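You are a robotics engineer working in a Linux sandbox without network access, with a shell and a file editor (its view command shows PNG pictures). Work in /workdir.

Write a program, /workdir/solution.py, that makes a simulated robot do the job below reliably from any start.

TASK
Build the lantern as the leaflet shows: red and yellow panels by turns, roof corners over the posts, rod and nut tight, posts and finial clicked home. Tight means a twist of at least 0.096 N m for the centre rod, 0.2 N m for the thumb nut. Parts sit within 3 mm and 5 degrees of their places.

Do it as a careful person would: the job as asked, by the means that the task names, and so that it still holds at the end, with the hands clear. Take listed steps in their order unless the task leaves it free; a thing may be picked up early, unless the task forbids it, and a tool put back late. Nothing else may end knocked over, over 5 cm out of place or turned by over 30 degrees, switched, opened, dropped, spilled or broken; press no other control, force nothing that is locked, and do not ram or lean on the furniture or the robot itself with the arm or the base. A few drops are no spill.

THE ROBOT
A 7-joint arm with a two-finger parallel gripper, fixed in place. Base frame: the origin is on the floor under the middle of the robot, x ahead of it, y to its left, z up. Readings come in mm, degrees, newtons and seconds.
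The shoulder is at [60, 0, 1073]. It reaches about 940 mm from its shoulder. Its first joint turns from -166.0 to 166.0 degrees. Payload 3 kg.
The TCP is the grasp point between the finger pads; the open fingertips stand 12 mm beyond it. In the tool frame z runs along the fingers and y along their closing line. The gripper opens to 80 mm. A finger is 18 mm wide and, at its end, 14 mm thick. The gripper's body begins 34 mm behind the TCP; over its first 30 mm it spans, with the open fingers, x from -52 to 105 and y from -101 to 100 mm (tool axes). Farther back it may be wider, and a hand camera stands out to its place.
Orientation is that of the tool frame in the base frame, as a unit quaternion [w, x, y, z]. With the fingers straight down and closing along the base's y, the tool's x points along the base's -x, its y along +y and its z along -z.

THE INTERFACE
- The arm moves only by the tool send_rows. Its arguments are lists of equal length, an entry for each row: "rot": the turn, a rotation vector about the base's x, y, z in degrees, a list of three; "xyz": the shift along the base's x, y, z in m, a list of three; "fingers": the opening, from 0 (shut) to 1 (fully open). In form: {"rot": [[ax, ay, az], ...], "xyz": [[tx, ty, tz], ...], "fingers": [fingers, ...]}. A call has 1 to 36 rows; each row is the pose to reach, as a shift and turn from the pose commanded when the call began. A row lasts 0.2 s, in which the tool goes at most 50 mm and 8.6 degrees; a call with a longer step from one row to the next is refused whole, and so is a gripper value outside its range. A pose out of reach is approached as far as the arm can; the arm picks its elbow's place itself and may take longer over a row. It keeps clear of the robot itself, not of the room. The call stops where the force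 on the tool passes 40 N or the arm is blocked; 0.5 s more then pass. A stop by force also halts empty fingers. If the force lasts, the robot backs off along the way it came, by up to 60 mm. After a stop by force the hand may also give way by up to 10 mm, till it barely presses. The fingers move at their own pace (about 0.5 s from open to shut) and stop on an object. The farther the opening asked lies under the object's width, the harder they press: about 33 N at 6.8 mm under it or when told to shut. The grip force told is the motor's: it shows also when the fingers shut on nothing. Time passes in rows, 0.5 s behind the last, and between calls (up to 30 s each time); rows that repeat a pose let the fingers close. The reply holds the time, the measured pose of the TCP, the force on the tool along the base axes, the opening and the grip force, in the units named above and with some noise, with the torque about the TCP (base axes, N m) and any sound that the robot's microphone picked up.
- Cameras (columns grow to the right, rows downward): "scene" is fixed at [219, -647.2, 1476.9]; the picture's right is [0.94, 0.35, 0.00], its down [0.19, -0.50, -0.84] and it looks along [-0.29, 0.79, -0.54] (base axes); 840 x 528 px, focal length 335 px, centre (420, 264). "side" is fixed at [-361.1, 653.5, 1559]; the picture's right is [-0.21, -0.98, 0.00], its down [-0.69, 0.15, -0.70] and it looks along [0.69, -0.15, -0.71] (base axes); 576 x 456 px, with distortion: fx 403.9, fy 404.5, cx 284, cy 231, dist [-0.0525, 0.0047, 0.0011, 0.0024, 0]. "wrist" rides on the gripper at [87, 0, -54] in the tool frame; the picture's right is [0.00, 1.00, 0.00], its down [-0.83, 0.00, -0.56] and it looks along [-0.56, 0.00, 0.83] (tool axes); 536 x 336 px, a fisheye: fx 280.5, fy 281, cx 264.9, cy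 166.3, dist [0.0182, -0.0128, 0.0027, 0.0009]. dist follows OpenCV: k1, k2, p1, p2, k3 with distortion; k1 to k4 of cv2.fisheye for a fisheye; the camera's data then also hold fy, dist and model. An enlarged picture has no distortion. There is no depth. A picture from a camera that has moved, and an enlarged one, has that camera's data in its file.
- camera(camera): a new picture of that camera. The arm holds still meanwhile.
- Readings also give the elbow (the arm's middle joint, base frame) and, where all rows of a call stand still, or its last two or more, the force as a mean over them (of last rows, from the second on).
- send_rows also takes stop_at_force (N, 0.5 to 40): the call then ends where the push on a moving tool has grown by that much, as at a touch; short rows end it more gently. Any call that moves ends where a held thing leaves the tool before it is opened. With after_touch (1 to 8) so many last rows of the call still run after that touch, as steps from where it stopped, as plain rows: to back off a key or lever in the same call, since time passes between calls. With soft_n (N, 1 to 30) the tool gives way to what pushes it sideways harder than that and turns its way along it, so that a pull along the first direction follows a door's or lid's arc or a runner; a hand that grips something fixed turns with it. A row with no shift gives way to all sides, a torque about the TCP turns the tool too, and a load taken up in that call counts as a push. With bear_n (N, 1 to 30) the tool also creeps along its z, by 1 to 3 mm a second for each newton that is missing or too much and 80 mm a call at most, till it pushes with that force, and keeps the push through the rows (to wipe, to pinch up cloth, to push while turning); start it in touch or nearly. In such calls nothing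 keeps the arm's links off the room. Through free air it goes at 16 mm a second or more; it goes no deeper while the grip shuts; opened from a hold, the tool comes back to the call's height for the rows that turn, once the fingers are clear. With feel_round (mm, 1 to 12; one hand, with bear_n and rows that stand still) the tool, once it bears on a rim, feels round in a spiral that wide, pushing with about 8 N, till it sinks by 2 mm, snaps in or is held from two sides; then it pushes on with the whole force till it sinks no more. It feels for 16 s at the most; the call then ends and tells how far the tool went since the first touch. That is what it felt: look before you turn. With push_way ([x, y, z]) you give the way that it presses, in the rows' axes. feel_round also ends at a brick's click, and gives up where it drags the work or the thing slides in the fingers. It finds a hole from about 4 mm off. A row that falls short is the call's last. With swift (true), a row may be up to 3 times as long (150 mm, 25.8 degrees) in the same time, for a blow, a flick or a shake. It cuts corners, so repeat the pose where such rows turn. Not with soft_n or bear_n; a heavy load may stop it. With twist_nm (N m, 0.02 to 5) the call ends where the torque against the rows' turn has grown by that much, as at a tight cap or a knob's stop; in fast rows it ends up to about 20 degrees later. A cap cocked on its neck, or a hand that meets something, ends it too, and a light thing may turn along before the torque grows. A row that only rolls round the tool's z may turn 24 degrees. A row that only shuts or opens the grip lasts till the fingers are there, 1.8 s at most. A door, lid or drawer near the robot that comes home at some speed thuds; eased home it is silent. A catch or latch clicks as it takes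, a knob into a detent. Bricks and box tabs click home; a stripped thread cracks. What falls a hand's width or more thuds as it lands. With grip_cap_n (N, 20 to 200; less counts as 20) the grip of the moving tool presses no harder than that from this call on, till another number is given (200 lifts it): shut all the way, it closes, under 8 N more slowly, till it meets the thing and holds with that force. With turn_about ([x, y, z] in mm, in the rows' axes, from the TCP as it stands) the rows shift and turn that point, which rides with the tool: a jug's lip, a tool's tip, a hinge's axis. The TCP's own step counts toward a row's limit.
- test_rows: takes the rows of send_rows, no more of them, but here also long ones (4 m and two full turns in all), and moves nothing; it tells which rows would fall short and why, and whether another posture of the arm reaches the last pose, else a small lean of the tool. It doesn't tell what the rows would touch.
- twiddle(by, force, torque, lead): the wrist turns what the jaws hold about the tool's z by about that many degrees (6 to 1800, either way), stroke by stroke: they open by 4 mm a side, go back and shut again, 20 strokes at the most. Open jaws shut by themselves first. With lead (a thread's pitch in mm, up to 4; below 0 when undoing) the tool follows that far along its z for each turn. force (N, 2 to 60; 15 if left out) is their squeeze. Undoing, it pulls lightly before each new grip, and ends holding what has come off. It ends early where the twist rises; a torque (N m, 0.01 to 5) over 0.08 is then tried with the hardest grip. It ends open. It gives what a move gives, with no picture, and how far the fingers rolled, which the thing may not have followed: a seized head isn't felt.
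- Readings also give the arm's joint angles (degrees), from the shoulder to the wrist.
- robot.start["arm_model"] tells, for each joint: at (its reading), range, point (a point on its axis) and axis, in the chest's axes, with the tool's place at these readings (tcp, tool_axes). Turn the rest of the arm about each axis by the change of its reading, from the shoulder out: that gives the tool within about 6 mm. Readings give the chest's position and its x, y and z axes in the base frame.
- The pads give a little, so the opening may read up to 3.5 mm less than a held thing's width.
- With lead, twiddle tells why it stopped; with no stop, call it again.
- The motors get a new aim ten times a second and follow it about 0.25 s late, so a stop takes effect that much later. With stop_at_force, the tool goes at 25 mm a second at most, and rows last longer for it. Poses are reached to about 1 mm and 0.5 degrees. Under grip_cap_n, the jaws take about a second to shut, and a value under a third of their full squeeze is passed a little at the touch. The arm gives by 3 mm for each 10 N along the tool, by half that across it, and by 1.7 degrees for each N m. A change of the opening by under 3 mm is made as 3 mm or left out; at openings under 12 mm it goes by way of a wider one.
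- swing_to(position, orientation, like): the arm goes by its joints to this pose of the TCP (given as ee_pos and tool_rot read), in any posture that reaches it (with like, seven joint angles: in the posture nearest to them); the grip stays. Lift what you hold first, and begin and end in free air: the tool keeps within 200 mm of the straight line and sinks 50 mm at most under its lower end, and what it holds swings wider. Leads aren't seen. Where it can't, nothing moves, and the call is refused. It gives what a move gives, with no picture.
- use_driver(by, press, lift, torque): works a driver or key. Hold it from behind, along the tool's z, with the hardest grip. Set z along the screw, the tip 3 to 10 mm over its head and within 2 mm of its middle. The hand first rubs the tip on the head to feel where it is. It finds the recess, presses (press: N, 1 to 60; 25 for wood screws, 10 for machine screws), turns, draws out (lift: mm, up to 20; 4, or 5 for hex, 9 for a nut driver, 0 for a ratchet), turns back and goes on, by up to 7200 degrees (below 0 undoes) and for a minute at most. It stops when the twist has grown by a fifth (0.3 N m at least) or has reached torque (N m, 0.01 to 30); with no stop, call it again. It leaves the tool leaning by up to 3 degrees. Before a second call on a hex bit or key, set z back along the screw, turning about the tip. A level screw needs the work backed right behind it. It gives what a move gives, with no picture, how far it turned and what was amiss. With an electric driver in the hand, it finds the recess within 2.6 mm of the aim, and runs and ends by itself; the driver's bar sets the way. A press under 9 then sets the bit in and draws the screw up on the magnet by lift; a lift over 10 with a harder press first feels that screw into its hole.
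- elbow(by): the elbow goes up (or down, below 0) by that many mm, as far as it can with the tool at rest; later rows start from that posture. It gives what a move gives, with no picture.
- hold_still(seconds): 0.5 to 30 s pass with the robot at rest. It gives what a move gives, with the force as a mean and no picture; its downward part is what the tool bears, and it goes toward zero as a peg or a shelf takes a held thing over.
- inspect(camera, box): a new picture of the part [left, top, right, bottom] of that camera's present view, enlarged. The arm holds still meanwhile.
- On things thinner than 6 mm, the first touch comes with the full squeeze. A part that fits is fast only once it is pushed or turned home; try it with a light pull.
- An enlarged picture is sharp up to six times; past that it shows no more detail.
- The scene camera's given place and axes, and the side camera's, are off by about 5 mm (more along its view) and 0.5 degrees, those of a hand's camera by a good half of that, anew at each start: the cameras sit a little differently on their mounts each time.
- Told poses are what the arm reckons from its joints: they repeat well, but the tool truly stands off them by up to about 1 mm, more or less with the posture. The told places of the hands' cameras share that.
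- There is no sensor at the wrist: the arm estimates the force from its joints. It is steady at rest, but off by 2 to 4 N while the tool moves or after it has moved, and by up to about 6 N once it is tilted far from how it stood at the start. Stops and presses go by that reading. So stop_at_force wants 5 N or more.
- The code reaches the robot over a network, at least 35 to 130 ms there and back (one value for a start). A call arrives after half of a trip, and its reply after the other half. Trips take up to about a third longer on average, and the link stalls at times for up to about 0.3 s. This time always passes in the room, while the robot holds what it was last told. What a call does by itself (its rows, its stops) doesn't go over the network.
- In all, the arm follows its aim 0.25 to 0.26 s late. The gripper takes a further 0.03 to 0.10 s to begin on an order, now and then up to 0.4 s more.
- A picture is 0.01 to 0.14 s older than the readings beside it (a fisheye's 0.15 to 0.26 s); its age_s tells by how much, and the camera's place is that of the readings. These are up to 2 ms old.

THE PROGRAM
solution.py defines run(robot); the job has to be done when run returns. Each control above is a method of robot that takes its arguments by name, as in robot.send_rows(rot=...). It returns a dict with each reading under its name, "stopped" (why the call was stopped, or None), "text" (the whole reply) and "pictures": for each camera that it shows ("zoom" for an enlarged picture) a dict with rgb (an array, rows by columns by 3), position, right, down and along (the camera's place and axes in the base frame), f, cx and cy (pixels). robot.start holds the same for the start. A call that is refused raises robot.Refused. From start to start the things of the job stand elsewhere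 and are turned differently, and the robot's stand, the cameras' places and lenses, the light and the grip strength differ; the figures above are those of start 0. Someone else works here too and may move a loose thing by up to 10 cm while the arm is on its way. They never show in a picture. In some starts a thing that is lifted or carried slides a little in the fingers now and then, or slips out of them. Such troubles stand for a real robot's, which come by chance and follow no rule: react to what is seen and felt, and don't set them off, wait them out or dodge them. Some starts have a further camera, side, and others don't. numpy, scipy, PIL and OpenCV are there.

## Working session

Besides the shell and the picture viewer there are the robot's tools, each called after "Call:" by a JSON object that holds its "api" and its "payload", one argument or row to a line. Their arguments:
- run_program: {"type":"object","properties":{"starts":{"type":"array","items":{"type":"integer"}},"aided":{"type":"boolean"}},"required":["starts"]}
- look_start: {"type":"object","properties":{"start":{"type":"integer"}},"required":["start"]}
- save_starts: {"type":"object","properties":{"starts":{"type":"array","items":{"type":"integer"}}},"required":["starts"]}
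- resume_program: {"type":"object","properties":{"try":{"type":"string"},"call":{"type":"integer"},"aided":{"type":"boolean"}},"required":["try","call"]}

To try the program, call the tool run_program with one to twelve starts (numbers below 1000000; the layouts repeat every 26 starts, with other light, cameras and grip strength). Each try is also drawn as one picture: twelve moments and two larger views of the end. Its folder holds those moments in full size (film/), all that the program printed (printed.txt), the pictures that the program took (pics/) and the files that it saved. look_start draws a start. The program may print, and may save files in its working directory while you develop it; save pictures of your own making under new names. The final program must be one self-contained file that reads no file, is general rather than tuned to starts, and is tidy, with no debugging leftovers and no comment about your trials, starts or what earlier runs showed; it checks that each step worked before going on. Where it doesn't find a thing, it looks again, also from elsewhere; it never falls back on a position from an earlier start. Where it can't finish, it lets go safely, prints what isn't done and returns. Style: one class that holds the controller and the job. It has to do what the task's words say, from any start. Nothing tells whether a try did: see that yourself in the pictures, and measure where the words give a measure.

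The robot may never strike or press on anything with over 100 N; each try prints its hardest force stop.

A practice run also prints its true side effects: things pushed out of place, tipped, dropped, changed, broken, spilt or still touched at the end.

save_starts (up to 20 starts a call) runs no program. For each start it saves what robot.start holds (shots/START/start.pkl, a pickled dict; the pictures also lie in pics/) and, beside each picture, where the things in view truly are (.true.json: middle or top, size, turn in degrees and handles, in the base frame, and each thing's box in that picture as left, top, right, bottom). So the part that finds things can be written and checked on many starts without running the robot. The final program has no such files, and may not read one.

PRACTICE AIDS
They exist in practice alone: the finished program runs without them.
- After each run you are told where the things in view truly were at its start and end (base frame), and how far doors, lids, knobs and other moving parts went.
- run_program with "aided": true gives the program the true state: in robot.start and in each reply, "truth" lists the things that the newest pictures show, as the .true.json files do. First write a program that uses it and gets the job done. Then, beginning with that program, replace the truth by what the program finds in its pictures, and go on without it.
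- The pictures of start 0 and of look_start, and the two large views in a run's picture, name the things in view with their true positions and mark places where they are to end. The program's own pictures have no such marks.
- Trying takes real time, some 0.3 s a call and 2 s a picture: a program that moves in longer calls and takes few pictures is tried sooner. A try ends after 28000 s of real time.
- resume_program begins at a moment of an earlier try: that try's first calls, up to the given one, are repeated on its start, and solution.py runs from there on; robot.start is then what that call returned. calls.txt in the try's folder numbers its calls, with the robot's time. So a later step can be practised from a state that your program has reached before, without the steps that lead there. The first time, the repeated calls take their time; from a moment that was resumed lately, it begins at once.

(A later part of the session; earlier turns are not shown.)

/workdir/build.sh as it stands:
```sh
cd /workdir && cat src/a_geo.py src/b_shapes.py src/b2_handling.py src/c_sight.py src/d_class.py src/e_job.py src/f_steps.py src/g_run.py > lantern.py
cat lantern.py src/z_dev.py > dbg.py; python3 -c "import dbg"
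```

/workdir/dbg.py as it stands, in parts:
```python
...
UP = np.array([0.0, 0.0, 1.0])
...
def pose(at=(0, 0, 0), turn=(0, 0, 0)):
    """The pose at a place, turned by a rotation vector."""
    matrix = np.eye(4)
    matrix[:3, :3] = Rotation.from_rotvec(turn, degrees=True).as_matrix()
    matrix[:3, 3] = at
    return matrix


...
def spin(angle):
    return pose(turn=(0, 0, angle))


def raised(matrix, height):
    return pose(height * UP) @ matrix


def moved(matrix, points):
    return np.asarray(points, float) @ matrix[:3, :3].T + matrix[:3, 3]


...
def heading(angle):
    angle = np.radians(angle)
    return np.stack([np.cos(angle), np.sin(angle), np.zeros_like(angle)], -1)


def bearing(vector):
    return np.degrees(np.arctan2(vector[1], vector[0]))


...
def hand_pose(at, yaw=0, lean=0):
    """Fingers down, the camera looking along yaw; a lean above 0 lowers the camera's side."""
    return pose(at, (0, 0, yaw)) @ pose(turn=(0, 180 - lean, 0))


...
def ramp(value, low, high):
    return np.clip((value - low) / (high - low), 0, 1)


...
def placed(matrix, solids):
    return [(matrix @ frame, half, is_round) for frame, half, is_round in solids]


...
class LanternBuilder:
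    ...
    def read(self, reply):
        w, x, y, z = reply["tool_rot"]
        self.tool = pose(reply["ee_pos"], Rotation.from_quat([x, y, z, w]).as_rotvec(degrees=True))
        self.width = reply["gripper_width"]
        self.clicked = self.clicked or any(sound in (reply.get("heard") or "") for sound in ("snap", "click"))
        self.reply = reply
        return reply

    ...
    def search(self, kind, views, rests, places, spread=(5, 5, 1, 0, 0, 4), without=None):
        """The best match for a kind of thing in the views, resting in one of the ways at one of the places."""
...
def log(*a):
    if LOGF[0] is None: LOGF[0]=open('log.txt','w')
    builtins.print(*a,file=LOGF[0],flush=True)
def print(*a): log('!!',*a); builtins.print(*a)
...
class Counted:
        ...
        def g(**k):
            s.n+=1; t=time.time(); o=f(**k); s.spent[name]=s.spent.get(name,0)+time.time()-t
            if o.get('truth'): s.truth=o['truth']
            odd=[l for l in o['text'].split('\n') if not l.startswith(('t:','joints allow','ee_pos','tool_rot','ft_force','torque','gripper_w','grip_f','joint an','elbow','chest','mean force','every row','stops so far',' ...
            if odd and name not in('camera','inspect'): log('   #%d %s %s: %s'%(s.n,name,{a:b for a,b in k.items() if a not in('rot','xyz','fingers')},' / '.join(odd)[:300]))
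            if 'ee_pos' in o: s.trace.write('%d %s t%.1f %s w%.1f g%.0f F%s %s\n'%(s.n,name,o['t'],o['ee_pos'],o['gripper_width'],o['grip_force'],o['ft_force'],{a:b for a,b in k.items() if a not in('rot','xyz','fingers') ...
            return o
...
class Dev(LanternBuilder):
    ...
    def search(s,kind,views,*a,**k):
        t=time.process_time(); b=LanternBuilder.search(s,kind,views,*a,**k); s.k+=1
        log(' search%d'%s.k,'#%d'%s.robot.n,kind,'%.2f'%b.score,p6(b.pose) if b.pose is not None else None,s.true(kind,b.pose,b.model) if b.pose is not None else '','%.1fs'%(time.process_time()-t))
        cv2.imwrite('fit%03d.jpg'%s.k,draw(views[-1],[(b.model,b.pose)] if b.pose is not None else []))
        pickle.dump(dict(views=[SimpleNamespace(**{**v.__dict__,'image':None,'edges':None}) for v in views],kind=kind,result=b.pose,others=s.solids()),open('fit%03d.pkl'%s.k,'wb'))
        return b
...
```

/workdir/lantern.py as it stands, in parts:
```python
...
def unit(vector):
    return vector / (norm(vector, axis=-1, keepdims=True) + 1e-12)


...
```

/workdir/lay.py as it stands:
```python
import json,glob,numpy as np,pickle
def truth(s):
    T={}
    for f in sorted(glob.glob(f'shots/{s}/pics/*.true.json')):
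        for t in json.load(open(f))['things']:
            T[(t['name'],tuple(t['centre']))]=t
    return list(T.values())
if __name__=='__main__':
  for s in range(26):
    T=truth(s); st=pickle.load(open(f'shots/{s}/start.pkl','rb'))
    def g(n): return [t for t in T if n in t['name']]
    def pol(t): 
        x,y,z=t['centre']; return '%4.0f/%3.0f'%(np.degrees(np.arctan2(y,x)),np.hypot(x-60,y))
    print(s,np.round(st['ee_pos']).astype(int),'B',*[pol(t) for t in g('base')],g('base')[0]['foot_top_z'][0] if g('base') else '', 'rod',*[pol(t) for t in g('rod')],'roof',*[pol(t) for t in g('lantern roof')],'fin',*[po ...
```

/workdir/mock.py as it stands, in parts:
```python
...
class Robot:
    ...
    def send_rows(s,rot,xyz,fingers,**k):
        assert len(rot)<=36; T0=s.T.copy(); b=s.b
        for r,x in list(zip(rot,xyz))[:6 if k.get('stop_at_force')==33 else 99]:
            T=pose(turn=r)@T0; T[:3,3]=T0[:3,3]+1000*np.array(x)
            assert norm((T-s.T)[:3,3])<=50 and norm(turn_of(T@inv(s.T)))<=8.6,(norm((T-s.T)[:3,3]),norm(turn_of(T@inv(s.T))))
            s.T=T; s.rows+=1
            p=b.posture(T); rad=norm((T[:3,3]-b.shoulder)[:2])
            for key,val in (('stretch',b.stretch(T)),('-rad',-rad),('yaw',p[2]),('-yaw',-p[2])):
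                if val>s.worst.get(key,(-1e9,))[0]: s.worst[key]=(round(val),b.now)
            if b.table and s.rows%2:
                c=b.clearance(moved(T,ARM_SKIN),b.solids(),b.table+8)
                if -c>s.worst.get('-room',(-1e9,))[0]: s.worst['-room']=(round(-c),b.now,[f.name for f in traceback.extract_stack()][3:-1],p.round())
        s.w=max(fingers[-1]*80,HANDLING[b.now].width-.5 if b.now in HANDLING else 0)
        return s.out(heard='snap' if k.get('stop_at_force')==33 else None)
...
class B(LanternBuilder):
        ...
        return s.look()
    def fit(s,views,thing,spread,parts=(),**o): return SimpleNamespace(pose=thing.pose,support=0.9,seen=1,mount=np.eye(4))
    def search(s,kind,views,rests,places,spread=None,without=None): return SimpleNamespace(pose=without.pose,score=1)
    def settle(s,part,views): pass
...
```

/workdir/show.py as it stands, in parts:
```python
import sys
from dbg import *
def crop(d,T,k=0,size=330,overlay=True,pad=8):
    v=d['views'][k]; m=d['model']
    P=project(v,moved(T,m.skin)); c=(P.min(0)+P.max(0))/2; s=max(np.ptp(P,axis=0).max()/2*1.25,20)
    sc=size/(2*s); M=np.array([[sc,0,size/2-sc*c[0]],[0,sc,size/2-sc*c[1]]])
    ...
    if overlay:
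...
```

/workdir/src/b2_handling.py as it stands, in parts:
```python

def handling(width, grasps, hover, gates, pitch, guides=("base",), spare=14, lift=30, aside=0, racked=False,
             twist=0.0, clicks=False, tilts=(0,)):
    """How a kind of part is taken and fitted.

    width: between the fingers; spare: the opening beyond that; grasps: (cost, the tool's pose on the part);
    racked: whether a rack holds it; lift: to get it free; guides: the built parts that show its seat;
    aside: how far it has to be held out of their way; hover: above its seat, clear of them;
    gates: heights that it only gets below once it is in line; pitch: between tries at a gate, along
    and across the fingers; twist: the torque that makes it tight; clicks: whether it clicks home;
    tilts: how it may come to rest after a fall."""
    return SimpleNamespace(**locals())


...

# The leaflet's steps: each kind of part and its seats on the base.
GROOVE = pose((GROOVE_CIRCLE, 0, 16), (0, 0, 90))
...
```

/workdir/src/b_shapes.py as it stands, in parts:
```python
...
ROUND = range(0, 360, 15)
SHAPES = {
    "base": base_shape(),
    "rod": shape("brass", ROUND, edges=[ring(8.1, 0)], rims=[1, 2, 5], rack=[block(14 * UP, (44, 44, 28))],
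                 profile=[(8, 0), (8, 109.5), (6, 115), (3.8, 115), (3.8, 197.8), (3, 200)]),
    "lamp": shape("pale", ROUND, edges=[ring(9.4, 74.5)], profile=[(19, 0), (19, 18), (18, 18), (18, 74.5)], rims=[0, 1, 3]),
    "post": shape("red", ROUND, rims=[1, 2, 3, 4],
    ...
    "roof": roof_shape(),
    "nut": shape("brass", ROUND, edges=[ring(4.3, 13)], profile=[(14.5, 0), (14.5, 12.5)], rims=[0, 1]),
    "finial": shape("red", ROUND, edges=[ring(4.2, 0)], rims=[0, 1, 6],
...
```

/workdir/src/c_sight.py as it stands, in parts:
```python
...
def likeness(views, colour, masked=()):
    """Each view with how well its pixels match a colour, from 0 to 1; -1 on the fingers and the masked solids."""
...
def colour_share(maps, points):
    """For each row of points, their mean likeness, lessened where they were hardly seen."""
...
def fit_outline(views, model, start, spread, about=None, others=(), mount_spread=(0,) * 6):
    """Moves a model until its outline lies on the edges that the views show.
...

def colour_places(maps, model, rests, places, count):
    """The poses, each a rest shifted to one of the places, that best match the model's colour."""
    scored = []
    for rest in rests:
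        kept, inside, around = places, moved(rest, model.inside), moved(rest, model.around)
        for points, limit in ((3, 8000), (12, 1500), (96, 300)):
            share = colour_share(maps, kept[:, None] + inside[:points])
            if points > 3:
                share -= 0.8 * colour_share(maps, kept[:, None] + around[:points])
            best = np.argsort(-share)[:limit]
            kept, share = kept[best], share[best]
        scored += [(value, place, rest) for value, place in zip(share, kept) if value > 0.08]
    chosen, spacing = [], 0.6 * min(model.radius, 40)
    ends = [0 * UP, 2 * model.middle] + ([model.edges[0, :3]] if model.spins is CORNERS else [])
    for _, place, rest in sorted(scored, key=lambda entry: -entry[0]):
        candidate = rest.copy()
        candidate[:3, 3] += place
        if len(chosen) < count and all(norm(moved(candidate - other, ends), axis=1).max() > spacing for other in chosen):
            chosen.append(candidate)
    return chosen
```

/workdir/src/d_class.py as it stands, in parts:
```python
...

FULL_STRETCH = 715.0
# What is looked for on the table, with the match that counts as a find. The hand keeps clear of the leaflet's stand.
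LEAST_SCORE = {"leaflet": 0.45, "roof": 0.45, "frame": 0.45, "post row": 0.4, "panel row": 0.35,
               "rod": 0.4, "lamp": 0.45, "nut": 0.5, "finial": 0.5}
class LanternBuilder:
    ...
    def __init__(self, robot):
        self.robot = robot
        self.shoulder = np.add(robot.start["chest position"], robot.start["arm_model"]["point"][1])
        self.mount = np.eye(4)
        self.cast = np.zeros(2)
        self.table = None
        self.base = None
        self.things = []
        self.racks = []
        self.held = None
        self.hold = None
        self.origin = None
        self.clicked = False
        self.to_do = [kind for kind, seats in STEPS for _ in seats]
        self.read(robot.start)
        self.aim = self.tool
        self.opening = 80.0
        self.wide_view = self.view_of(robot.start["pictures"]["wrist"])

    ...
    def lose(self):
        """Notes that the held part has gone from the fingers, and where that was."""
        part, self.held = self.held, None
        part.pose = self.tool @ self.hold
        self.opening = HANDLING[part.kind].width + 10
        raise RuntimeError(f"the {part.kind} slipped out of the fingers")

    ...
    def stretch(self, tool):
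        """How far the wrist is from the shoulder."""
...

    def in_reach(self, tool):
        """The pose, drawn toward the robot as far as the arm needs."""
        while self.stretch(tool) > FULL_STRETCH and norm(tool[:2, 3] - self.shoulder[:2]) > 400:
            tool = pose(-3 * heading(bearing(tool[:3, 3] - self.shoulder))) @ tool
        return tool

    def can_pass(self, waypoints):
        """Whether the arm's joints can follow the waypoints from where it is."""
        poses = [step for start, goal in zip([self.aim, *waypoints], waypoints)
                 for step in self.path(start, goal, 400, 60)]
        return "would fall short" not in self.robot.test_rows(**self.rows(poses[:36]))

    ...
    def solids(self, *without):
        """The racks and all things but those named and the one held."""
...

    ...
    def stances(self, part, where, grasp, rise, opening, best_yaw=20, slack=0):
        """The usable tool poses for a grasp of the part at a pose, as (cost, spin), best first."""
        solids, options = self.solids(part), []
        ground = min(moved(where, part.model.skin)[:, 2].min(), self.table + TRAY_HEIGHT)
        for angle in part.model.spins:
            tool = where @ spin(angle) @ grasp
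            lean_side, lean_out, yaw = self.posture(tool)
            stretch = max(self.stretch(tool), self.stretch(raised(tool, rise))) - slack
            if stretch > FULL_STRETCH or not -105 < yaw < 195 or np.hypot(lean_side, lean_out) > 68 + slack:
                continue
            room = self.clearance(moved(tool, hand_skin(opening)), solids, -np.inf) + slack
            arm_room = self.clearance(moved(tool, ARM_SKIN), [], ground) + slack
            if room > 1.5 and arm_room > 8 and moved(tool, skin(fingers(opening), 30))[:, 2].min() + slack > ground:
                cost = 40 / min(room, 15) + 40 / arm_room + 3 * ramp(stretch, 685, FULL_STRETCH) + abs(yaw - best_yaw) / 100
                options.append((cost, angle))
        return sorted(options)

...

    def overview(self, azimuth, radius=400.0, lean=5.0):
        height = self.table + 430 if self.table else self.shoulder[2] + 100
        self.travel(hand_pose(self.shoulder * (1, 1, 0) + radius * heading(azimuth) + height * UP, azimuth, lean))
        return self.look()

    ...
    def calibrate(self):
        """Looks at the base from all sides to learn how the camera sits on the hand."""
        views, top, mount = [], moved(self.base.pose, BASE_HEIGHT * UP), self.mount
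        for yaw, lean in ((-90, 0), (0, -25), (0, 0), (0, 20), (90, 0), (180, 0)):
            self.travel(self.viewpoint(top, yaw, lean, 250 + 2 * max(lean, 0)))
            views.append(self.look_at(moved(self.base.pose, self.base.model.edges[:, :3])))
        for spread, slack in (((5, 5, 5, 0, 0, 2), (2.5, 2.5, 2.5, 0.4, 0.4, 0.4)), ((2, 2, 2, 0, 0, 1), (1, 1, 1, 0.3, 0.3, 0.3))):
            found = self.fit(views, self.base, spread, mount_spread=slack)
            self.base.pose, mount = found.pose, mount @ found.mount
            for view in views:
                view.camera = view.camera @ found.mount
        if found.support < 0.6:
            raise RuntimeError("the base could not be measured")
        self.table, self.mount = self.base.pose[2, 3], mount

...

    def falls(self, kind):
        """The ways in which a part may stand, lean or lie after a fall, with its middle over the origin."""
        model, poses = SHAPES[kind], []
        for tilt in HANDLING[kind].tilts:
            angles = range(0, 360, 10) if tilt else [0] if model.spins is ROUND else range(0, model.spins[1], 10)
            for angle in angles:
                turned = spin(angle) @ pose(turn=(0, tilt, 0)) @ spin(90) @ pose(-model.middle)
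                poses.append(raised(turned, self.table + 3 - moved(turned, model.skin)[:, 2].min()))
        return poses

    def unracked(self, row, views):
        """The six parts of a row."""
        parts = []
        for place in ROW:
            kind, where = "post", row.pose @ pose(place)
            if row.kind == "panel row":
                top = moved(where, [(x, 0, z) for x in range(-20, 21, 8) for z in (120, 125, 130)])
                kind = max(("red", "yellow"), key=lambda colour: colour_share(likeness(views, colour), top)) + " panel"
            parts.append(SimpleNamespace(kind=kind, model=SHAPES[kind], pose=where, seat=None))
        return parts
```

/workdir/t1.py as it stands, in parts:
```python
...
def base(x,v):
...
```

```bash
cd /workdir && python3 - <<'E'
import glob,re,ast
for run in sorted(glob.glob('runs/039_*')+glob.glob('runs/038_*')):
    L=open(run+'/log.txt').read()
    c={int(a):int(b) for a,b in re.findall(r'saved step(\d+) call (\d+)',L)}
    if 16 not in c: continue
    S=L[L.index('--- step 16'):]; 
    held=re.search(r'roof held.*?\| \S+ \S+ (\S+)\]',S).group(1); conf=re.findall(r' roof q=.*?\| \S+ \S+ (\S+)\]',S[S.index(' lows'):])[0]
    w=[]
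    for l in open(run+'/trace.txt'):
        n=int(l.split()[0]); m=re.search(r' w(\S+) g(\S+)',l)
        if c[16]<n<=c.get(17,c[16]+40) and float(m.group(2))>10 and (not w or abs(w[-1][1]-float(m.group(1)))>0.25): w.append((n,float(m.group(1))))
    tw=re.findall(r"torque': 0.30+4?, 'lead': 1.25}: fingers rolled: (\S+)",S)
    out=[];last=None
    for l in open(run+'/truth.txt'):
        n,t=l.split(' ',1); n=int(n); D={x[0]:x for x in ast.literal_eval(t)}
        if 'lantern base' in D: by=D['lantern base'][2]
        if n>=c.get(17,c[16]+33)-1 and 'lantern roof' in D and D['lantern roof'][1][2]>900:
            e=round((D['lantern roof'][2]-by+30)%60-30)
            if e!=last: out.append('#%d:%d'%(n,e)); last=e
    print(run[5:],'held',held,'conf',conf,[x[1] for x in w],c.get(17),c.get(18),out,tw)
E
```

```text
038_start0 held 8.4 conf 0.0 [29.3] 530 578 ['#530:0'] ['58.0', '2.0']
038_start1 held -7.8 conf -0.1 [29.4] 567 623 ['#567:0'] ['85.0', '1.0']
038_start2 held -7.3 conf 0.0 [30.5, 29.4] 576 676 ['#576:0'] ['119.0', '29.0']
038_start20 held -7.8 conf -0.1 [30.6, 29.5] 552 617 ['#552:0'] ['65.0', '2.0']
038_start3 held 6.8 conf -0.2 [29.4] 542 638 ['#542:-1', '#638:-3'] ['65.0', '1.0']
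038_start4 held 0.3 conf -0.9 [30.6] 533 590 ['#533:-1'] ['47.0', '17.0']
038_start5 held 8.2 conf -0.0 [29.2] 574 620 ['#574:1', '#620:0'] ['85.0', '11.0']
038_start6 held 7.7 conf -0.4 [30.4, 29.4] 533 577 ['#533:0'] ['37.0', '2.0']
039_start33 held -0.1 conf -0.1 [31.7] 613 720 ['#613:-1', '#720:-2'] ['52.0', '1.0']
039_start34 held 7.5 conf -0.1 [30.4, 29.4] 566 613 ['#566:0', '#613:-2'] ['47.0', '11.0']
039_start35 held -8.2 conf -0.2 [30.6, 29.4] 575 758 ['#575:0', '#683:4'] ['48.0', '35.0']
039_start38 held -0.8 conf 6.7 [30.4, 29.4] None None ['#541:7'] []
039_start40 held 7.1 conf 0.2 [30.4, 29.4] 535 580 ['#535:0'] ['58.0', '2.0']
039_start41 held -8.0 conf -0.4 [30.4, 29.4] 536 582 ['#536:0'] ['114.0', '23.0']
039_start44 held 7.8 conf 0.1 [30.7, 29.2] 563 703 ['#563:0', '#670:3'] ['37.0', '2.0']
039_start45 held -8.2 conf -0.1 [30.7, 29.4] 532 591 ['#532:0'] ['65.0', '1.0']
```

```bash
cd /workdir && for s in 33 35 44; do echo "=== $s"; W=330 ./lg 039_start$s 17 | grep -v "twiddle\|search\|plan\|put \|settle" | sed 's/ 28.5>[0-9.]*//g; s/19.3>//g; s/seen [0-9.]* //; s/tilt.*//'; done; grep -h "entered.*gate 22" runs/039_*/log.txt | awk '{print $6,$7,$8}' | tr '\n' ';'
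```

```text
=== 33
--- step 17 nut at [0 0 208.7 | 0 0 0]
 fit108 #621 nut q=0.83 d [0.3 -0.2 0 | 0 0 0] true-fit [-0.5 0.1 0.6] 
 picked #625 w 28.1 g 34
 fit109 #627 lantern q=0.79 d [0.3 1.1 0 | 0 0 -0.2] true-fit [ 0.6 -2. -0.1] 
 fit110 #628 nut held q=0.83 d [-0.4 -0.5 0.1 | 0 -0.7 0] foot [-0.5 -0.5 0.1] first 0.83 true-fit [-0.2 -0.9 1.6] 
 fit111 #632 lantern q=0.82 d [0.8 0.1 -0.2 | 0 0 0.1] true-fit [-0.2 -2.1 0.1] 
 fit112 #633 nut held q=0.82 d [0 -0.1 0 | 0 -0.2 0] foot [-0.1 -0.1 0. ] first 0.82 true-fit [ 0.9 -1.2 0.8] 
 entered #699 gate 22 at [-0.9 0.5] calls 65 24.9 24.7 24.6 24.2 24.8 24.7 24.5 24.7 24.2 24.8 24.9 18.2
 lows 10.5>10.6 4.0>6.6 5.8>5.9
 fit113 #720 nut q=0.65 d [-0.5 -0.6 -0.7 | 0 0 0] true-fit [ 0.3 -1.4 0.9] 
=== 35
--- step 17 nut at [0 0 208.7 | 0 0 0]
 fit108 #582 nut q=0.65 d [-0.4 -0.4 0 | 0 0 0] true-fit [ 0.5 0.2 -2. ] 
 picked #586 w 28.7 g 26
 fit109 #588 lantern q=0.82 d [0.3 0 -0.3 | 0 0 -0.2] true-fit [-0.7 -1. -0.7] 
 fit110 #589 nut held q=0.74 d [-1.5 0 1.9 | 0 -1.9 0] foot [-2. -0. 1.9] first 0.69 true-fit [-1. -0.9 1.1] 
 fit111 #593 lantern q=0.86 d [-0.4 0 0.4 | 0 0 0] true-fit [-0.3 -1. -1. ] 
 fit112 #594 nut held q=0.78 d [-0.2 -0.1 0 | 0 0.7 0] foot [ 0.1 -0.1 0.1] first 0.78 true-fit [ 1.5 -0.4 0.4] 
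 not entered 22 29.0>29.8 24.2 24.4 23.5 23.7 23.4 23.1 23.6 23.6 23.8 23.6 23.5 23.7 23.4 23.5 23.7
!! Trying again, as the nut does not go in.
 fit113 #683 lantern q=0.89 d [0.6 -0.3 0.4 | 0 0 3.7] true-fit [-0.9 -0.7 -1.4] 
 fit114 #684 nut held q=0.81 d [0.7 0 -0.4 | 0 -5.3 0] foot [-0.9 -0. -0.7] first 0.59 true-fit [-0.7 -1.9 1.5] 
 fit115 #687 lantern q=0.82 d [-0.4 -0.2 -0.5 | 0 0 0.3] true-fit [-0.5 -0.5 -0.9] 
 fit116 #688 nut held q=0.82 d [0.5 0 -0.3 | 0 0 0] foot [ 0.5 -0. -0.3] first 0.82 true-fit [2.2 0.1 0.5] 
 entered #737 gate 22 at [-1.2 -0. ] calls 48 24.6 24.6 24.6 24.6 24.8 24.7 24.6 24.6 19.8
 lows 10.5>11.1 4.0>6.2 5.4>5.6
 fit117 #758 nut q=0.67 d [-0.4 0.1 0 | 0 0 0] true-fit [-0.1 -0.7 -0.9] 
=== 44
--- step 17 nut at [0 0 208.7 | 0 0 0]
 fit110 #571 nut q=0.67 d [-0.3 0.2 -0.1 | 0 0 0] true-fit [-0.3 -0.3 -1.7] 
 picked #575 w 28.5 g 27
 fit111 #577 lantern q=0.90 d [0.5 0.6 -0.3 | 0 0 0.1] true-fit [-1. -1.5 -0.8] 
 fit112 #578 nut held q=0.76 d [-1.1 0.3 1.0 | 0 -2.3 0] foot [-1.6 0.3 1. ] first 0.68 true-fit [-0.1 -1.7 0.3] 
 fit113 #582 lantern q=0.85 d [-0.5 0.1 0 | 0 0 0] true-fit [-0.6 -1.6 -0.8] 
 fit114 #583 nut held q=0.79 d [-0.2 0 0 | 0 1.0 0] foot [0.1 0. 0. ] first 0.79 true-fit [ 1. -0.3 -0. ] 
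 not entered 22 29.0>29.3 24.7 24.8 24.6 24.6 24.5 24.4 24.5 24.6 24.5 24.5 24.6 24.4 24.5 24.4 24.5
!! Trying again, as the nut does not go in.
 fit115 #670 lantern q=0.86 d [-1.5 -0.8 -0.1 | 0 0 3.1] true-fit [ 1. -0.8 -0.7] 
 fit116 #671 nut held q=0.78 d [0.6 0 2.1 | 0 -3.8 0] foot [-0.4 -0. 2. ] first 0.71 true-fit [-0.2 -1.5 0.7] 
 fit117 #674 lantern q=0.95 d [-0.4 -0.2 0.1 | 0 0 0] true-fit [ 1.4 -0.6 -0.8] 
 fit118 #675 nut held q=0.76 d [0.1 0 -0.2 | 0 0.5 0] foot [ 0.3 -0. -0.1] first 0.76 true-fit [ 1. -0.4 0.3] 
 entered #682 gate 22 at [0. 0.] calls 6 19.2
 lows 10.5>10.4 4.0>7.0 6.2>6.3
 fit119 #703 nut q=0.61 d [0.4 0.2 -0.6 | 0 0 0] true-fit [ 1. -0.8 -0.1] 
[-0.9 0.5] calls;[0. 0.] calls;[-1.2 -0. ];[0. 0.] calls;[0. 0.] calls;[0. 0.] calls;[-0.6 -0. ];
```

```bash
cd /workdir && W=210 ./lg 039_start34 15 | head -22| sed 's/; the commanded.*//'; sed -n '/^47[89] \|^48[0-4] \|^49[5-9] /p' runs/039_start34/trace.txt; echo; W=200 ./lg 039_start42 5 | head -8; echo; W=200 ./lg 039_start44 2 | tail -12 | sed 's/; the commanded.*//'
```

```text
--- step 15 frame at [0 0 150.4 | 0 0 0]
 fit92 #473 lantern q=0.90 seen 0.79 d [0.2 -0.6 0.3 | 0 0 -0.1] true-fit [0.2 0.2 0.1] tilt 0/0.0 yaw -154
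 search93 #477 frame 0.72 [615.0 216.4 754.3 | 0 0 12.9] true-fit [ 0. -0.4 0.7] tilt 0/0.0 yaw -47 1.5s
 fit94 #477 frame q=0.91 seen 1.00 d [0 0 0 | 0.1 0.1 0] settle 0 of 0.91 0.91 true-fit [-0. -0.4 0.7] tilt 0/0.1 yaw -47
 plan frame pick [ 0. 0. -8.] 557 tests 1 0s
 fit95 #480 frame q=0.88 seen 0.81 d [-0.1 -0.5 -0.2 | 0 0 0] true-fit [0.1 0.2 0.8] tilt 0/0.1 yaw -47
 #482 send_rows {'stop_at_force': 12}: stopped in row 2: the force on the tool passed its limit at 40 N (the readings are from after the stop)
!! Trying again, as the fingers met something at the frame.
 fit96 #486 lantern q=0.90 seen 0.79 d [0 0.1 0 | 0 0 0] true-fit [0.2 0.1 0.1] tilt 0/0.0 yaw -154
 search97 #490 frame 0.72 [614.8 216.6 754.3 | 0 0 12.9] true-fit [ 0.2 -0.6 0.7] tilt 0/0.0 yaw -47 1.5s
 fit98 #490 frame q=0.88 seen 1.00 d [0 0 0 | 0.1 0.1 0] settle 0 of 0.88 0.89 true-fit [ 0.2 -0.6 0.7] tilt 0/0.1 yaw -47
 plan frame pick [ 0. 0. -8.] 556 tests 1 0.1s
 fit99 #493 frame q=0.89 seen 0.81 d [-0.1 -0.8 -0.1 | 0 0 0] true-fit [0.3 0.2 0.7] tilt 0/0.1 yaw -47
 picked #497 w 10.5 g 28
 #498 send_rows {}: stopped in row 4: the held thing left the tool
!! Trying again, as the frame slipped out of the fingers.
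 fit100 #502 lantern q=0.91 seen 0.80 d [0 0 -0.4 | 0 0 0] true-fit [0.2 0.1 0.5] tilt 0/0.0 yaw -154
 search101 #506 frame 0.75 [613.6 233.5 754.5 | 0 0 22.6] true-fit [ 0.4 -0.5 0.5] tilt 0/0.0 yaw -38 1.9s
 fit102 #506 frame q=0.93 seen 1.00 d [0 0 0.1 | 0 0.1 0] settle 0 of 0.93 0.93 true-fit [ 0.4 -0.5 0.4] tilt 0/0.1 yaw -38
 plan frame pick [ 0. 0. -0.] 562 tests 1 0s
 fit103 #509 frame q=0.85 seen 0.81 d [0 -0.8 -0.4 | 0 0 0.1] true-fit [0.5 0.3 0.8] tilt 0/0.2 yaw -38
 picked #513 w 10.5 g 28
479 send_rows t1028.0 [654.0, 225.1, 815.8] w24.0 g0 F[-1.1, -0.5, 0.4] 
481 send_rows t1029.2 [654.0, 225.1, 795.9] w24.0 g0 F[1.2, -1.7, -1.1] 
482 send_rows t1031.2 [653.7, 224.5, 767.2] w24.0 g0 F[-0.2, -0.4, 0.2] {'stop_at_force': 12}
483 send_rows t1032.6 [653.8, 224.6, 767.2] w24.0 g0 F[-0.2, -0.6, -0.3] 
484 send_rows t1034.1 [653.7, 224.6, 817.2] w24.0 g0 F[0.1, -0.2, -0.5] 
495 send_rows t1052.7 [653.5, 224.4, 767.2] w24.0 g0 F[-2.0, -0.2, 3.3] {'stop_at_force': 12}
496 send_rows t1054.2 [654.2, 224.7, 767.1] w10.5 g28 F[-1.3, -1.0, 2.4] 
497 send_rows t1056.2 [653.6, 225.1, 796.4] w10.5 g28 F[0.2, -0.4, -1.4] {'stop_at_force': 20}
498 send_rows t1057.6 [632.5, 257.2, 935.1] w0.0 g23 F[0.1, 0.1, -0.1] 
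499 send_rows t1059.2 [632.7, 256.8, 934.7] w20.1 g0 F[-0.7, -0.1, 0.4] 

--- step 5 post at [39.0 -67.5 16.0 | 0 0 0]
 plan post pick [-0. -0. 25.] 667 tests 1 1.3s
 fit38 #171 post q=0.95 seen 0.77 d [3.1 -0.2 0 | 0 0.1 0] true-fit [-35.8 35.2 0.1] tilt 0/0.1 yaw 46
!! Trying again, as the post is badly held.
 #176 send_rows {'stop_at_force': 8}: stopped in row 3: the force on the tool changed by as much as was asked; the commanded pose now lies on the row's line, as far along as the tool got
 search39 #182 post 0.50 [368.4 690.2 746.7 | 0.4 -0.1 0] true-fit [-35.2 35.3 1.1] tilt 0/0.4 yaw 46 0.3s
 fit40 #182 post q=0.92 seen 0.82 d [0 0 0 | 0 0 0] settle 0 of 0.92 0.93 true-fit [-35.2 35.3 1.1] tilt 0/0.4 yaw 46
 plan post pick [ 0. -0. 24.] 666 tests 1 1.1s

 put [ 24. -50. 26.] 433
 entered #102 gate 194 at [0. 0.] calls 6 191.3>191.5
 entered #107 gate 103 at [0. 0.] calls 5 100.3>100.2
 #108 send_rows {'stop_at_force': 12}: stopped in row 18: the force on the tool changed by as much as was asked
!! Trying again, as the lamp does not come to rest on its seat.
 fit25 #111 lantern q=0.98 seen 0.93 d [2.5 0.8 -0.7 | 0 0 1.1] true-fit [-1.8 -1.4 -0.1] tilt 0/0.0 yaw 134
 fit26 #112 lamp held q=0.97 seen 0.52 d [-1.2 0.1 1.8 | 0 2.3 0] foot [ 0.3 0.2 -0.3] first 0.97 true-fit [ 0.1 -0.2 0.1] tilt 73/72.7 yaw 178
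 put [ 25. -52. 26.] 431
 entered #118 gate 194 at [0. 0.] calls 3 191.3>191.3
 entered #121 gate 103 at [0. 0.] calls 3 100.3>100.3
 lows 4.0>4.5 -4.5>-0.5 -0.5>-0.4
 fit27 #127 lamp q=0.93 seen 0.58 d [0.1 0.1 -0.5 | -0.2 0.1 0] true-fit [ 0.6 0.2 -0.6] tilt 0/0.2 yaw -175
```

```bash
cd /workdir && python3 show.py 039_start35:112 039_start44:114 039_start33:112 038_start5:108 039_start42:92 039_start42:94 039_start42:96 039_start43:3; sed -n '/^17[2-6] /p' runs/039_start42/trace.txt
```

```text
172 send_rows t492.0 [368.9, 690.1, 900.0] w27.7 g0 F[-0.6, 0.6, 1.9] 
173 send_rows t493.9 [369.2, 689.7, 869.3] w27.7 g0 F[-0.5, 0.4, 2.0] {'stop_at_force': 12}
174 send_rows t495.5 [369.2, 689.6, 869.3] w14.8 g30 F[-0.4, 0.5, 2.0] 
175 send_rows t497.5 [369.4, 689.4, 899.7] w6.8 g30 F[-0.9, 0.6, -0.1] {'stop_at_force': 20}
176 send_rows t498.7 [369.2, 690.0, 897.8] w6.8 g30 F[-1.6, 0.5, 1.7] {'stop_at_force': 8}
```

View /workdir/v/a.png

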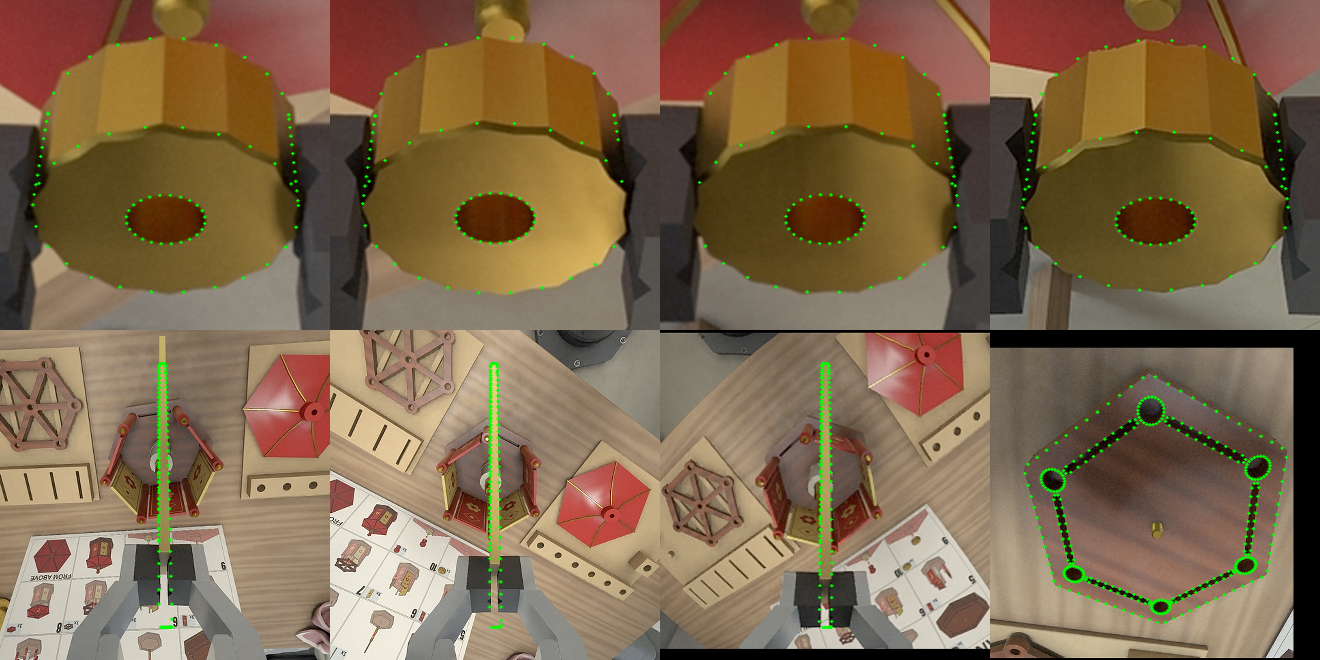

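```bash
cd /workdir && python3 - <<'E'
from lantern import *
from lay import truth
import pickle
for k in range(26):
    T=truth(k); g=lambda n:[t for t in T if n in t['name']]
    b=np.array(g('base')[0]['centre'][:2]); P=np.array([t['centre'][:2] for t in g('panel')]); Q=np.array([t['centre'][:2] for t in g('post')])
    sh=np.add(pickle.load(open(f'shots/{k}/start.pkl','rb'))['chest position'][:2],(60,0))
    u=unit(Q.mean(0)-P.mean(0)); f=np.array([-u[1],u[0]]); f*=np.sign(f@(sh-b))
    rel=lambda p:'%d,%d'%((np.array(p[:2])-b)@f,(np.array(p[:2])-b)@u)
    print(k,'robot',rel(sh),'roof',rel(g('lantern roof')[0]['centre']),'frame',rel(g('frame')[0]['centre']),'rows',rel(P.mean(0)),rel(Q.mean(0)),'nut',rel(g('nut')[0]['centre']),end=' | ' if k%2==0 else '\n')
E
grep -h " held q=" runs/038_*/log.txt runs/039_*/log.txt | python3 -c "
import sys,re,collections,numpy as np
D=collections.defaultdict(list)
for l in sys.stdin:
    m=re.search(r'#\d+ (.*) held q=(\S+)',l); D[m.group(1).split()[-1]].append(float(m.group(2)))
for k,v in D.items(): print(k,len(v),np.percentile(v,[0,2,10,50,90]).round(2))"
```

```text
0 robot 630,-115 roof 96,257 frame 103,-251 rows -50,-301 -50,375 nut 174,-421 | 1 robot 666,49 roof 122,259 frame 124,-240 rows -25,-297 -25,377 nut 177,-400
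2 robot 564,-101 roof 53,265 frame 71,-227 rows -81,-280 -81,397 nut 53,-358 | 3 robot 565,-92 roof 135,280 frame 125,-233 rows -25,-291 -25,383 nut 177,-394
4 robot 561,-119 roof 58,243 frame 71,-260 rows -79,-318 -79,356 nut 107,-394 | 5 robot 612,3 roof 74,304 frame 79,-231 rows -72,-285 -72,392 nut 129,-361
6 robot 642,-55 roof 73,279 frame 82,-249 rows -75,-279 -75,394 nut 82,-398 | 7 robot 558,56 roof 104,254 frame 109,-223 rows -42,-279 -42,394 nut 160,-383
8 robot 610,-8 roof 59,257 frame 60,-237 rows -88,-301 -88,376 nut 156,-410 | 9 robot 684,37 roof 135,235 frame 137,-275 rows -15,-328 -15,349 nut 203,-410
10 robot 566,-111 roof 135,230 frame 124,-261 rows -28,-313 -28,359 nut 205,-389 | 11 robot 644,36 roof 102,252 frame 107,-261 rows -46,-312 -46,371 nut 111,-417
12 robot 595,-75 roof 60,248 frame 48,-244 rows -104,-295 -104,385 nut 34,-373 | 13 robot 578,-171 roof 86,237 frame 82,-245 rows -62,-318 -62,354 nut 143,-369
14 robot 555,6 roof 118,276 frame 127,-228 rows -26,-278 -26,397 nut 156,-404 | 15 robot 617,-94 roof 116,254 frame 125,-276 rows -33,-307 -33,367 nut 109,-405
16 robot 623,6 roof 66,253 frame 80,-227 rows -71,-283 -71,394 nut 93,-392 | 17 robot 594,-112 roof 101,252 frame 103,-248 rows -48,-304 -48,367 nut 154,-409
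18 robot 615,-46 roof 187,214 frame 188,-272 rows 35,-324 35,346 nut 242,-404 | 19 robot 624,41 roof 75,222 frame 79,-243 rows -71,-300 -71,375 nut 170,-404
20 robot 670,23 roof 88,234 frame 100,-254 rows -51,-308 -51,361 nut 144,-390 | 21 robot 575,0 roof 125,248 frame 124,-250 rows -25,-310 -25,361 nut 217,-415
22 robot 557,-13 roof 64,246 frame 66,-253 rows -84,-311 -84,363 nut 63,-378 | 23 robot 588,62 roof 124,275 frame 123,-234 rows -27,-290 -27,388 nut 28,-391
24 robot 524,-97 roof 75,253 frame 79,-266 rows -75,-309 -75,367 nut 128,-393 | 25 robot 598,-52 roof 105,257 frame 108,-243 rows -42,-300 -42,374 nut 200,-396
rod 38 [0.74 0.75 0.78 0.81 0.84]
lamp 19 [0.91 0.92 0.94 0.97 0.99]
post 216 [0.78 0.85 0.88 0.93 0.95]
panel 111 [0.65 0.75 0.88 0.93 0.98]
frame 16 [0.74 0.75 0.77 0.81 0.85]
roof 16 [0.89 0.89 0.9  0.92 0.93]
nut 38 [0.57 0.63 0.7  0.78 0.83]
finial 42 [0.35 0.42 0.48 0.82 0.93]
```

```bash
cd /workdir && python3 - <<'E'
import cv2,glob,numpy as np
ims=[]
for r in ('039_start36','039_start42','039_start43','039_start39'):
    P=sorted(glob.glob('runs/%s/pics/*.png'%r),key=lambda p:int(p.split('/')[-1].split('_')[0])); P=[p for p in P if 'wrist' in p]
    for p in P[-3:-1] if r!='039_start39' else []:
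        ims.append(cv2.imread(p))
cv2.imwrite('v/a.png',np.vstack([np.hstack(ims[i:i+2]) for i in range(0,6,2)]))
E
```

```text
(no output)
```

View /workdir/v/a.png

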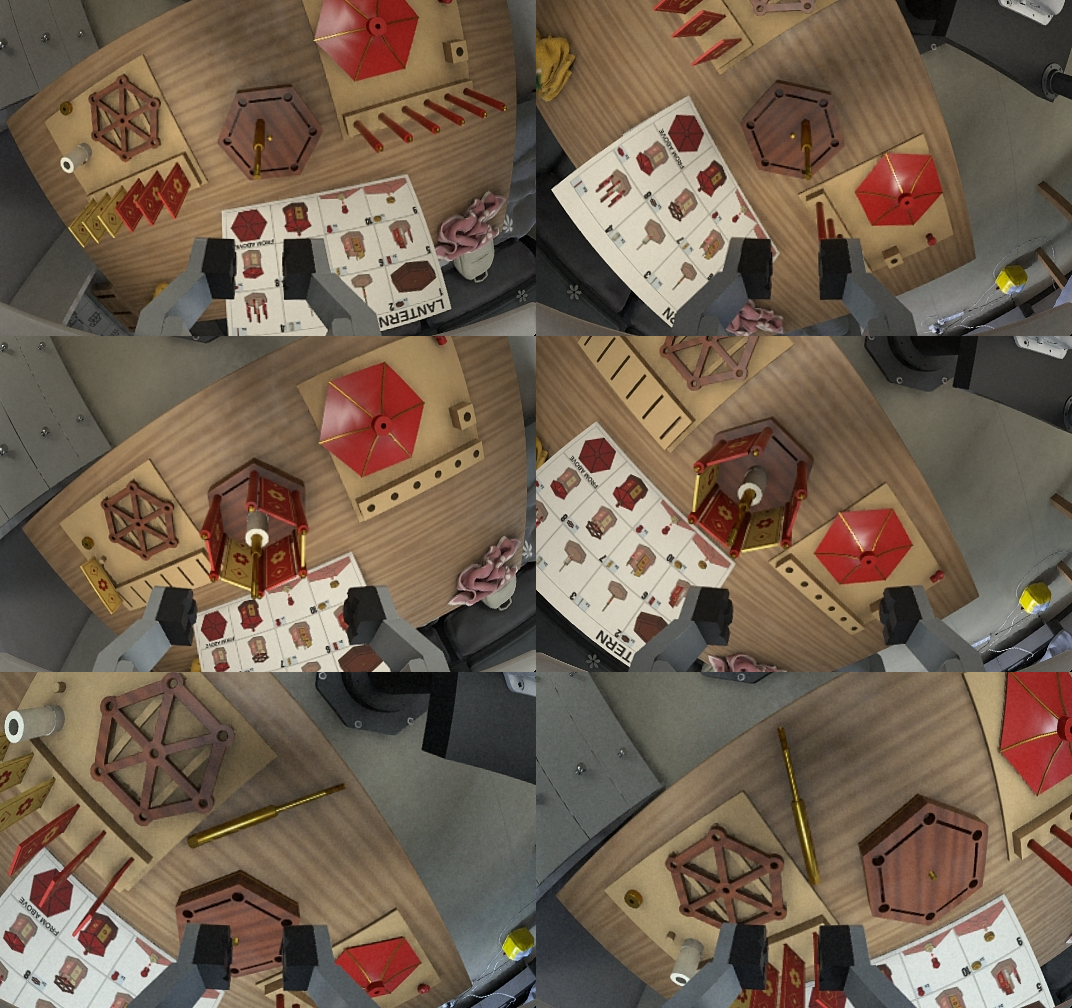

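```bash
cd /workdir
python3 - <<'E'
def sub(f,a,b,n=1):
    s=open(f).read(); assert s.count(a)>=1,(f,a); open(f,'w').write(s.replace(a,b) if n==0 else s.replace(a,b,n))
def between(f,a,b,new):
    s=open(f).read(); i=s.index(a); j=s.index(b,i) if b else len(s); open(f,'w').write(s[:i]+new+s[j:])
f='src/b2_handling.py'
between(f,'def handling(',"# The leaflet's steps",'''def handling(width, grasps, hover=45, gates=(), pitch=(0, 0), guides=("base",), spare=14, lift=30, aside=0,
             racked=False, twist=0.0, clicks=False, topples=110):
    """How a kind of part is taken and fitted.

    width: between the fingers; spare: the opening beyond that; grasps: (cost, the tool's pose on the part);
    racked: whether a rack holds it; lift: to get it free; guides: the built parts that show its seat;
    aside: how far it has to be held out of their way; hover: above its seat, clear of them;
    gates: heights that it only gets below once it is in line; pitch: between tries at a gate, along
    and across the fingers; twist: the torque that makes it tight; clicks: whether it clicks home;
    topples: the greatest tilt at which it is looked for after a fall."""
    return SimpleNamespace(**locals())


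def axial_grasps(height, leans, back=0, cost=0.1):
    return [(cost * abs(lean), hand_pose(height * UP, 0, lean) @ pose(-back * UP)) for lean in leans]


def lying_grasps(heights, thickness, yaw=0, best_lean=52):
    """Grasps across a part that lies on the ground, with the fingertips just clear of that."""
    grasps = []
    for lean in (52, 64, 76, -64, -76):
        cosine, sine, _ = heading(abs(lean))
        back = 12 + (9 * cosine + 1 - thickness / 2) / sine
        grasps += [(rank + 0.15 * abs(abs(lean) - best_lean), hand_pose(height * UP, yaw, lean) @ pose(-back * UP))
                   for rank, height in enumerate(heights)]
    return grasps


PANEL_GRASPS = [(0.1 * abs(lean) + 2 * (height - 124), hand_pose((-np.sign(lean) * 13, 0, height), 0, lean))
                for lean in (-32, -24, 24, 32) for height in (124, 128)]
PANEL_HANDLING = handling(4, PANEL_GRASPS, 30, [15], (1.0, 0.8), racked=True, topples=90)
HANDLING = {
    "rod": handling(8, axial_grasps(180, (0, 6, 12), cost=0.5), 30, [9.8], (1.2, 1.0), lift=36, racked=True, twist=0.096),
    "lamp": handling(36, axial_grasps(65, (55, -64), 3), 212, [194, 103], (3, 3), spare=18, aside=170),
    "post": handling(15, axial_grasps(122, (0, 10, 20, 30, 38, -10, -20, -30)), 35, [14.5], (1.5, 1.0),
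                     spare=12, racked=True, clicks=True),
    "red panel": PANEL_HANDLING,
    "yellow panel": PANEL_HANDLING,
    "frame": handling(10.5, [(0, hand_pose((40, 0, 13)))], 96, [80, 6.5], (1.5, 1.5), ("post", "rod"), aside=170, topples=40),
    "roof": handling(30.5, [(0, hand_pose(46 * UP, yaw)) for yaw in (0, 30)], 86, [35.5, 13], (0.7, 0.7),
                     ("frame", "rod"), spare=18, aside=270, topples=40),
    "nut": handling(29, axial_grasps(13.5, (0,)), 44, [22], (0.7, 0.55), ("roof", "rod"), twist=0.2, topples=90),
    "finial": handling(23, axial_grasps(22, (0, 20, -20, 38, -38, 48, -48, 58, -58), 6), 30, [6], (0.7, 0.7),
                       ("roof", "rod", "nut"), clicks=True),
}
# How a part that has fallen over is taken to stand it up again.
RIGHTING = {
    "rod": handling(15, lying_grasps((80, 100, 60), 14), spare=12),
    "lamp": handling(36, lying_grasps((55,), 36)),
    "post": handling(15, lying_grasps((115, 90, 65), 15), spare=12),
    **{kind: handling(56, lying_grasps((115, 90, 65), 4, 90, 76), spare=12) for kind in ("red panel", "yellow panel")},
    "finial": handling(23, lying_grasps((22,), 22), spare=10),
}

''')
sub('src/b_shapes.py',"profile=[(14.5, 0), (14.5, 12.5)]","profile=[(14.42, 0), (14.42, 12.5)]")
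f='src/c_sight.py'
sub(f,"best = np.argsort(-share)[:limit]","best = np.argsort(-share)[:min(limit, 50 + len(share) // 4)]")
sub(f,"def colour_places(",'''def colour_cloud(maps, places, count):
    """Some of the points in space, over the places, at which the views agree in showing the colour."""
    ball = 4 * np.vstack([np.eye(3), -np.eye(3)])
    layers = [places + height * UP for height in range(2, 250, 4)]
    points = np.vstack([layer[colour_share(maps, layer[:, None]) > 0.3] for layer in layers])
    share = colour_share(maps, points[:, None] + ball) + np.random.default_rng(0).uniform(0, 0.35, len(points))
    return points[np.argsort(-share)[:count]]


def attitudes(model, steepest):
    """Poses of the model, its middle at the origin, turned every way up to a tilt."""
    rolls = [0] if model.spins is ROUND else np.linspace(0, model.spins[1], 6, endpoint=False)
    return [spin(angle) @ pose(turn=(0, tilt, 0)) @ spin(roll) @ pose(-model.middle)
            for tilt in range(0, steepest + 1, 10) for roll in rolls
            for angle in np.linspace(0, 360, 1 + int(35 * np.sin(np.radians(tilt))), endpoint=False)]


def colour_places(''')
f='src/d_class.py'
between(f,'    def falls(','    def unracked(','')
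between(f,'    def search(','    def overview(','''    def colour_maps(self, kind, views, without):
        """Where the views show the colour of a kind of thing, other than on things that are known."""
        colour = SHAPES[kind].colour
        alike = [thing for thing in self.things if thing is not without and thing.kind != "leaflet"
                 and thing.model.colour in colour]
        return likeness(views, colour, [s for thing in alike for s in placed(thing.pose, thing.model.solids)])

    def search(self, kind, views, rests, places, spread, without=None):
        """The best match for a kind of thing in the views, resting in one of the ways at one of the places."""
        model, maps = SHAPES[kind], self.colour_maps(kind, views, without)
        best = SimpleNamespace(kind=kind, model=model, pose=None, seat=None, score=0.0)
        for start in colour_places(maps, model, rests, places, 12):
            others = self.solids(without) + placed(start, model.rack)
            found = fit_outline(views, model, start, spread, others=others)
            inside, around = (colour_share(maps, moved(found.pose, p)) for p in (model.inside, model.around))
            score = found.support * (inside - 0.5 * around) * ramp(found.seen, 0.1, 0.35)
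            if score > best.score:
                best.pose, best.score = found.pose, score
        return best

''')
between(f,'        for spread, slack in (((5, 5, 5','        if found.support < 0.6','''        for spread, slack, heights in (((5, 5, 5, 0, 0, 2), (2.5, 2.5, 2.5, 0.4, 0.4, 0.4), (0, -7, 7, -14, 14)),
                                       ((2, 2, 2, 0, 0, 1), (1, 1, 1, 0.3, 0.3, 0.3), (0,))):
            found = max((self.fit(views, self.base, raised(self.base.pose, height), spread, mount_spread=slack)
                         for height in heights), key=lambda found: found.support)
            self.base.pose, mount = found.pose, mount @ found.mount
            for view in views:
                view.camera = view.camera @ found.mount
''')
sub(f,'''        if found.support < 0.6:
            raise RuntimeError("the base could not''','''        if found.support < 0.78:
            raise RuntimeError("the base could not''')
between(f,'    def fit(','    def colour_maps(','''    def fit(self, views, thing, start, spread, parts=(), **options):
        """The pose near the start, in the views, of a thing or of a whole made of these parts."""
        others = self.solids(thing, *parts)
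        if self.held and self.held is not thing:
            others += placed(self.tool @ self.hold, self.held.model.solids)
        return fit_outline(views, thing.model, start, spread, others=others, **options)

''')
sub(f,"        self.held = None\n        self.hold = None\n","        self.held = None\n        self.hold = None\n        self.way = None\n")
sub(f,"self.opening = HANDLING[part.kind].width + 10","self.opening = self.way.width + 10")
sub(f,"np.hypot(lean_side, lean_out) > 68 + slack","np.hypot(lean_side, lean_out) > 80 + slack")
between(f,'    def in_reach(','    def can_pass(','''    def in_reach(self, tool):
        """The pose, drawn toward the robot or away from it as far as the arm needs."""
        outward = 3 * heading(bearing(tool[:3, 3] - self.shoulder))
        while self.stretch(tool) > FULL_STRETCH and norm(tool[:2, 3] - self.shoulder[:2]) > 400:
            tool = pose(-outward) @ tool
        while norm((moved(tool, -207 * UP) - self.shoulder)[:2]) < LEAST_RADIUS:
            tool = pose(outward) @ tool
        return tool

''')
sub(f,"FULL_STRETCH = 715.0\n","FULL_STRETCH = 715.0\nLEAST_RADIUS = 0.0\n")
sub('mock.py',"('-rad',-rad)","('-rad',-norm((moved(T,-207*UP)-b.shoulder)[:2]))")
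sub('mock.py',"def fit(s,views,thing,spread,parts=(),**o): return SimpleNamespace(pose=thing.pose,","def fit(s,views,thing,start,spread,parts=(),**o): return SimpleNamespace(pose=start,")
E
python3 - <<'E'
import re,glob,numpy as np,pickle
for run in sorted(glob.glob('/workdir/runs/039_*')+glob.glob('/workdir/runs/038_*')):
    sh=pickle.load(open(run+'/step01.pkl','rb'))['shoulder']; R=[]
    for l in open(run+'/trace.txt'):
        p=np.array(eval(re.search(r'\[.*?\]',l).group(0))); R.append((round(np.hypot(*(p-sh)[:2])),round(p[2]-sh[2]),int(l.split()[0])))
    print(run[-11:],min(R),end='; ')
E
grep -n "^7[0-3] \|^8[0-4] " /workdir/runs/039_start43/trace.txt | cut -c1-70
```

```text
/038_start0 (399, 100, 3); /038_start1 (400, 100, 1); /038_start2 (393, 97, 20); 038_start20 (400, 100, 1); /038_start3 (393, 97, 21); /038_start4 (395, 98, 22); /038_start5 (400, 99, 3); /038_start6 (400, 100, 1); 039_start33 (382, 97, 20); 039_start34 (400, 100, 1); 039_start35 (400, 100, 1); 039_start36 (315, 8, 91); 039_start38 (399, 100, 3); 039_start39 (400, 100, 1); 039_start40 (376, -138, 590); 039_start41 (400, 100, 1); 039_start42 (317, -27, 509); 039_start43 (320, -125, 83); 039_start44 (400, 99, 1); 039_start45 (400, 100, 1); 39:70 send_rows t212.6 [388.4, 263.3, 995.8] w17.9 g0 F[-0.4, 0.1, -1.
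40:72 send_rows t214.5 [312.9, 197.0, 949.3] w17.9 g0 F[-1.0, 0.6, -0.
41:73 send_rows t215.8 [313.1, 197.3, 949.6] w17.9 g0 F[-0.7, 0.1, -1.
46:81 send_rows t232.4 [388.2, 263.9, 995.5] w17.9 g0 F[-1.3, 0.0, -2.
47:83 send_rows t234.5 [312.0, 197.1, 948.4] w17.9 g0 F[0.7, -0.8, -0.
48:84 send_rows t235.8 [312.0, 197.2, 948.3] w17.9 g0 F[0.9, -1.0, -0.
```

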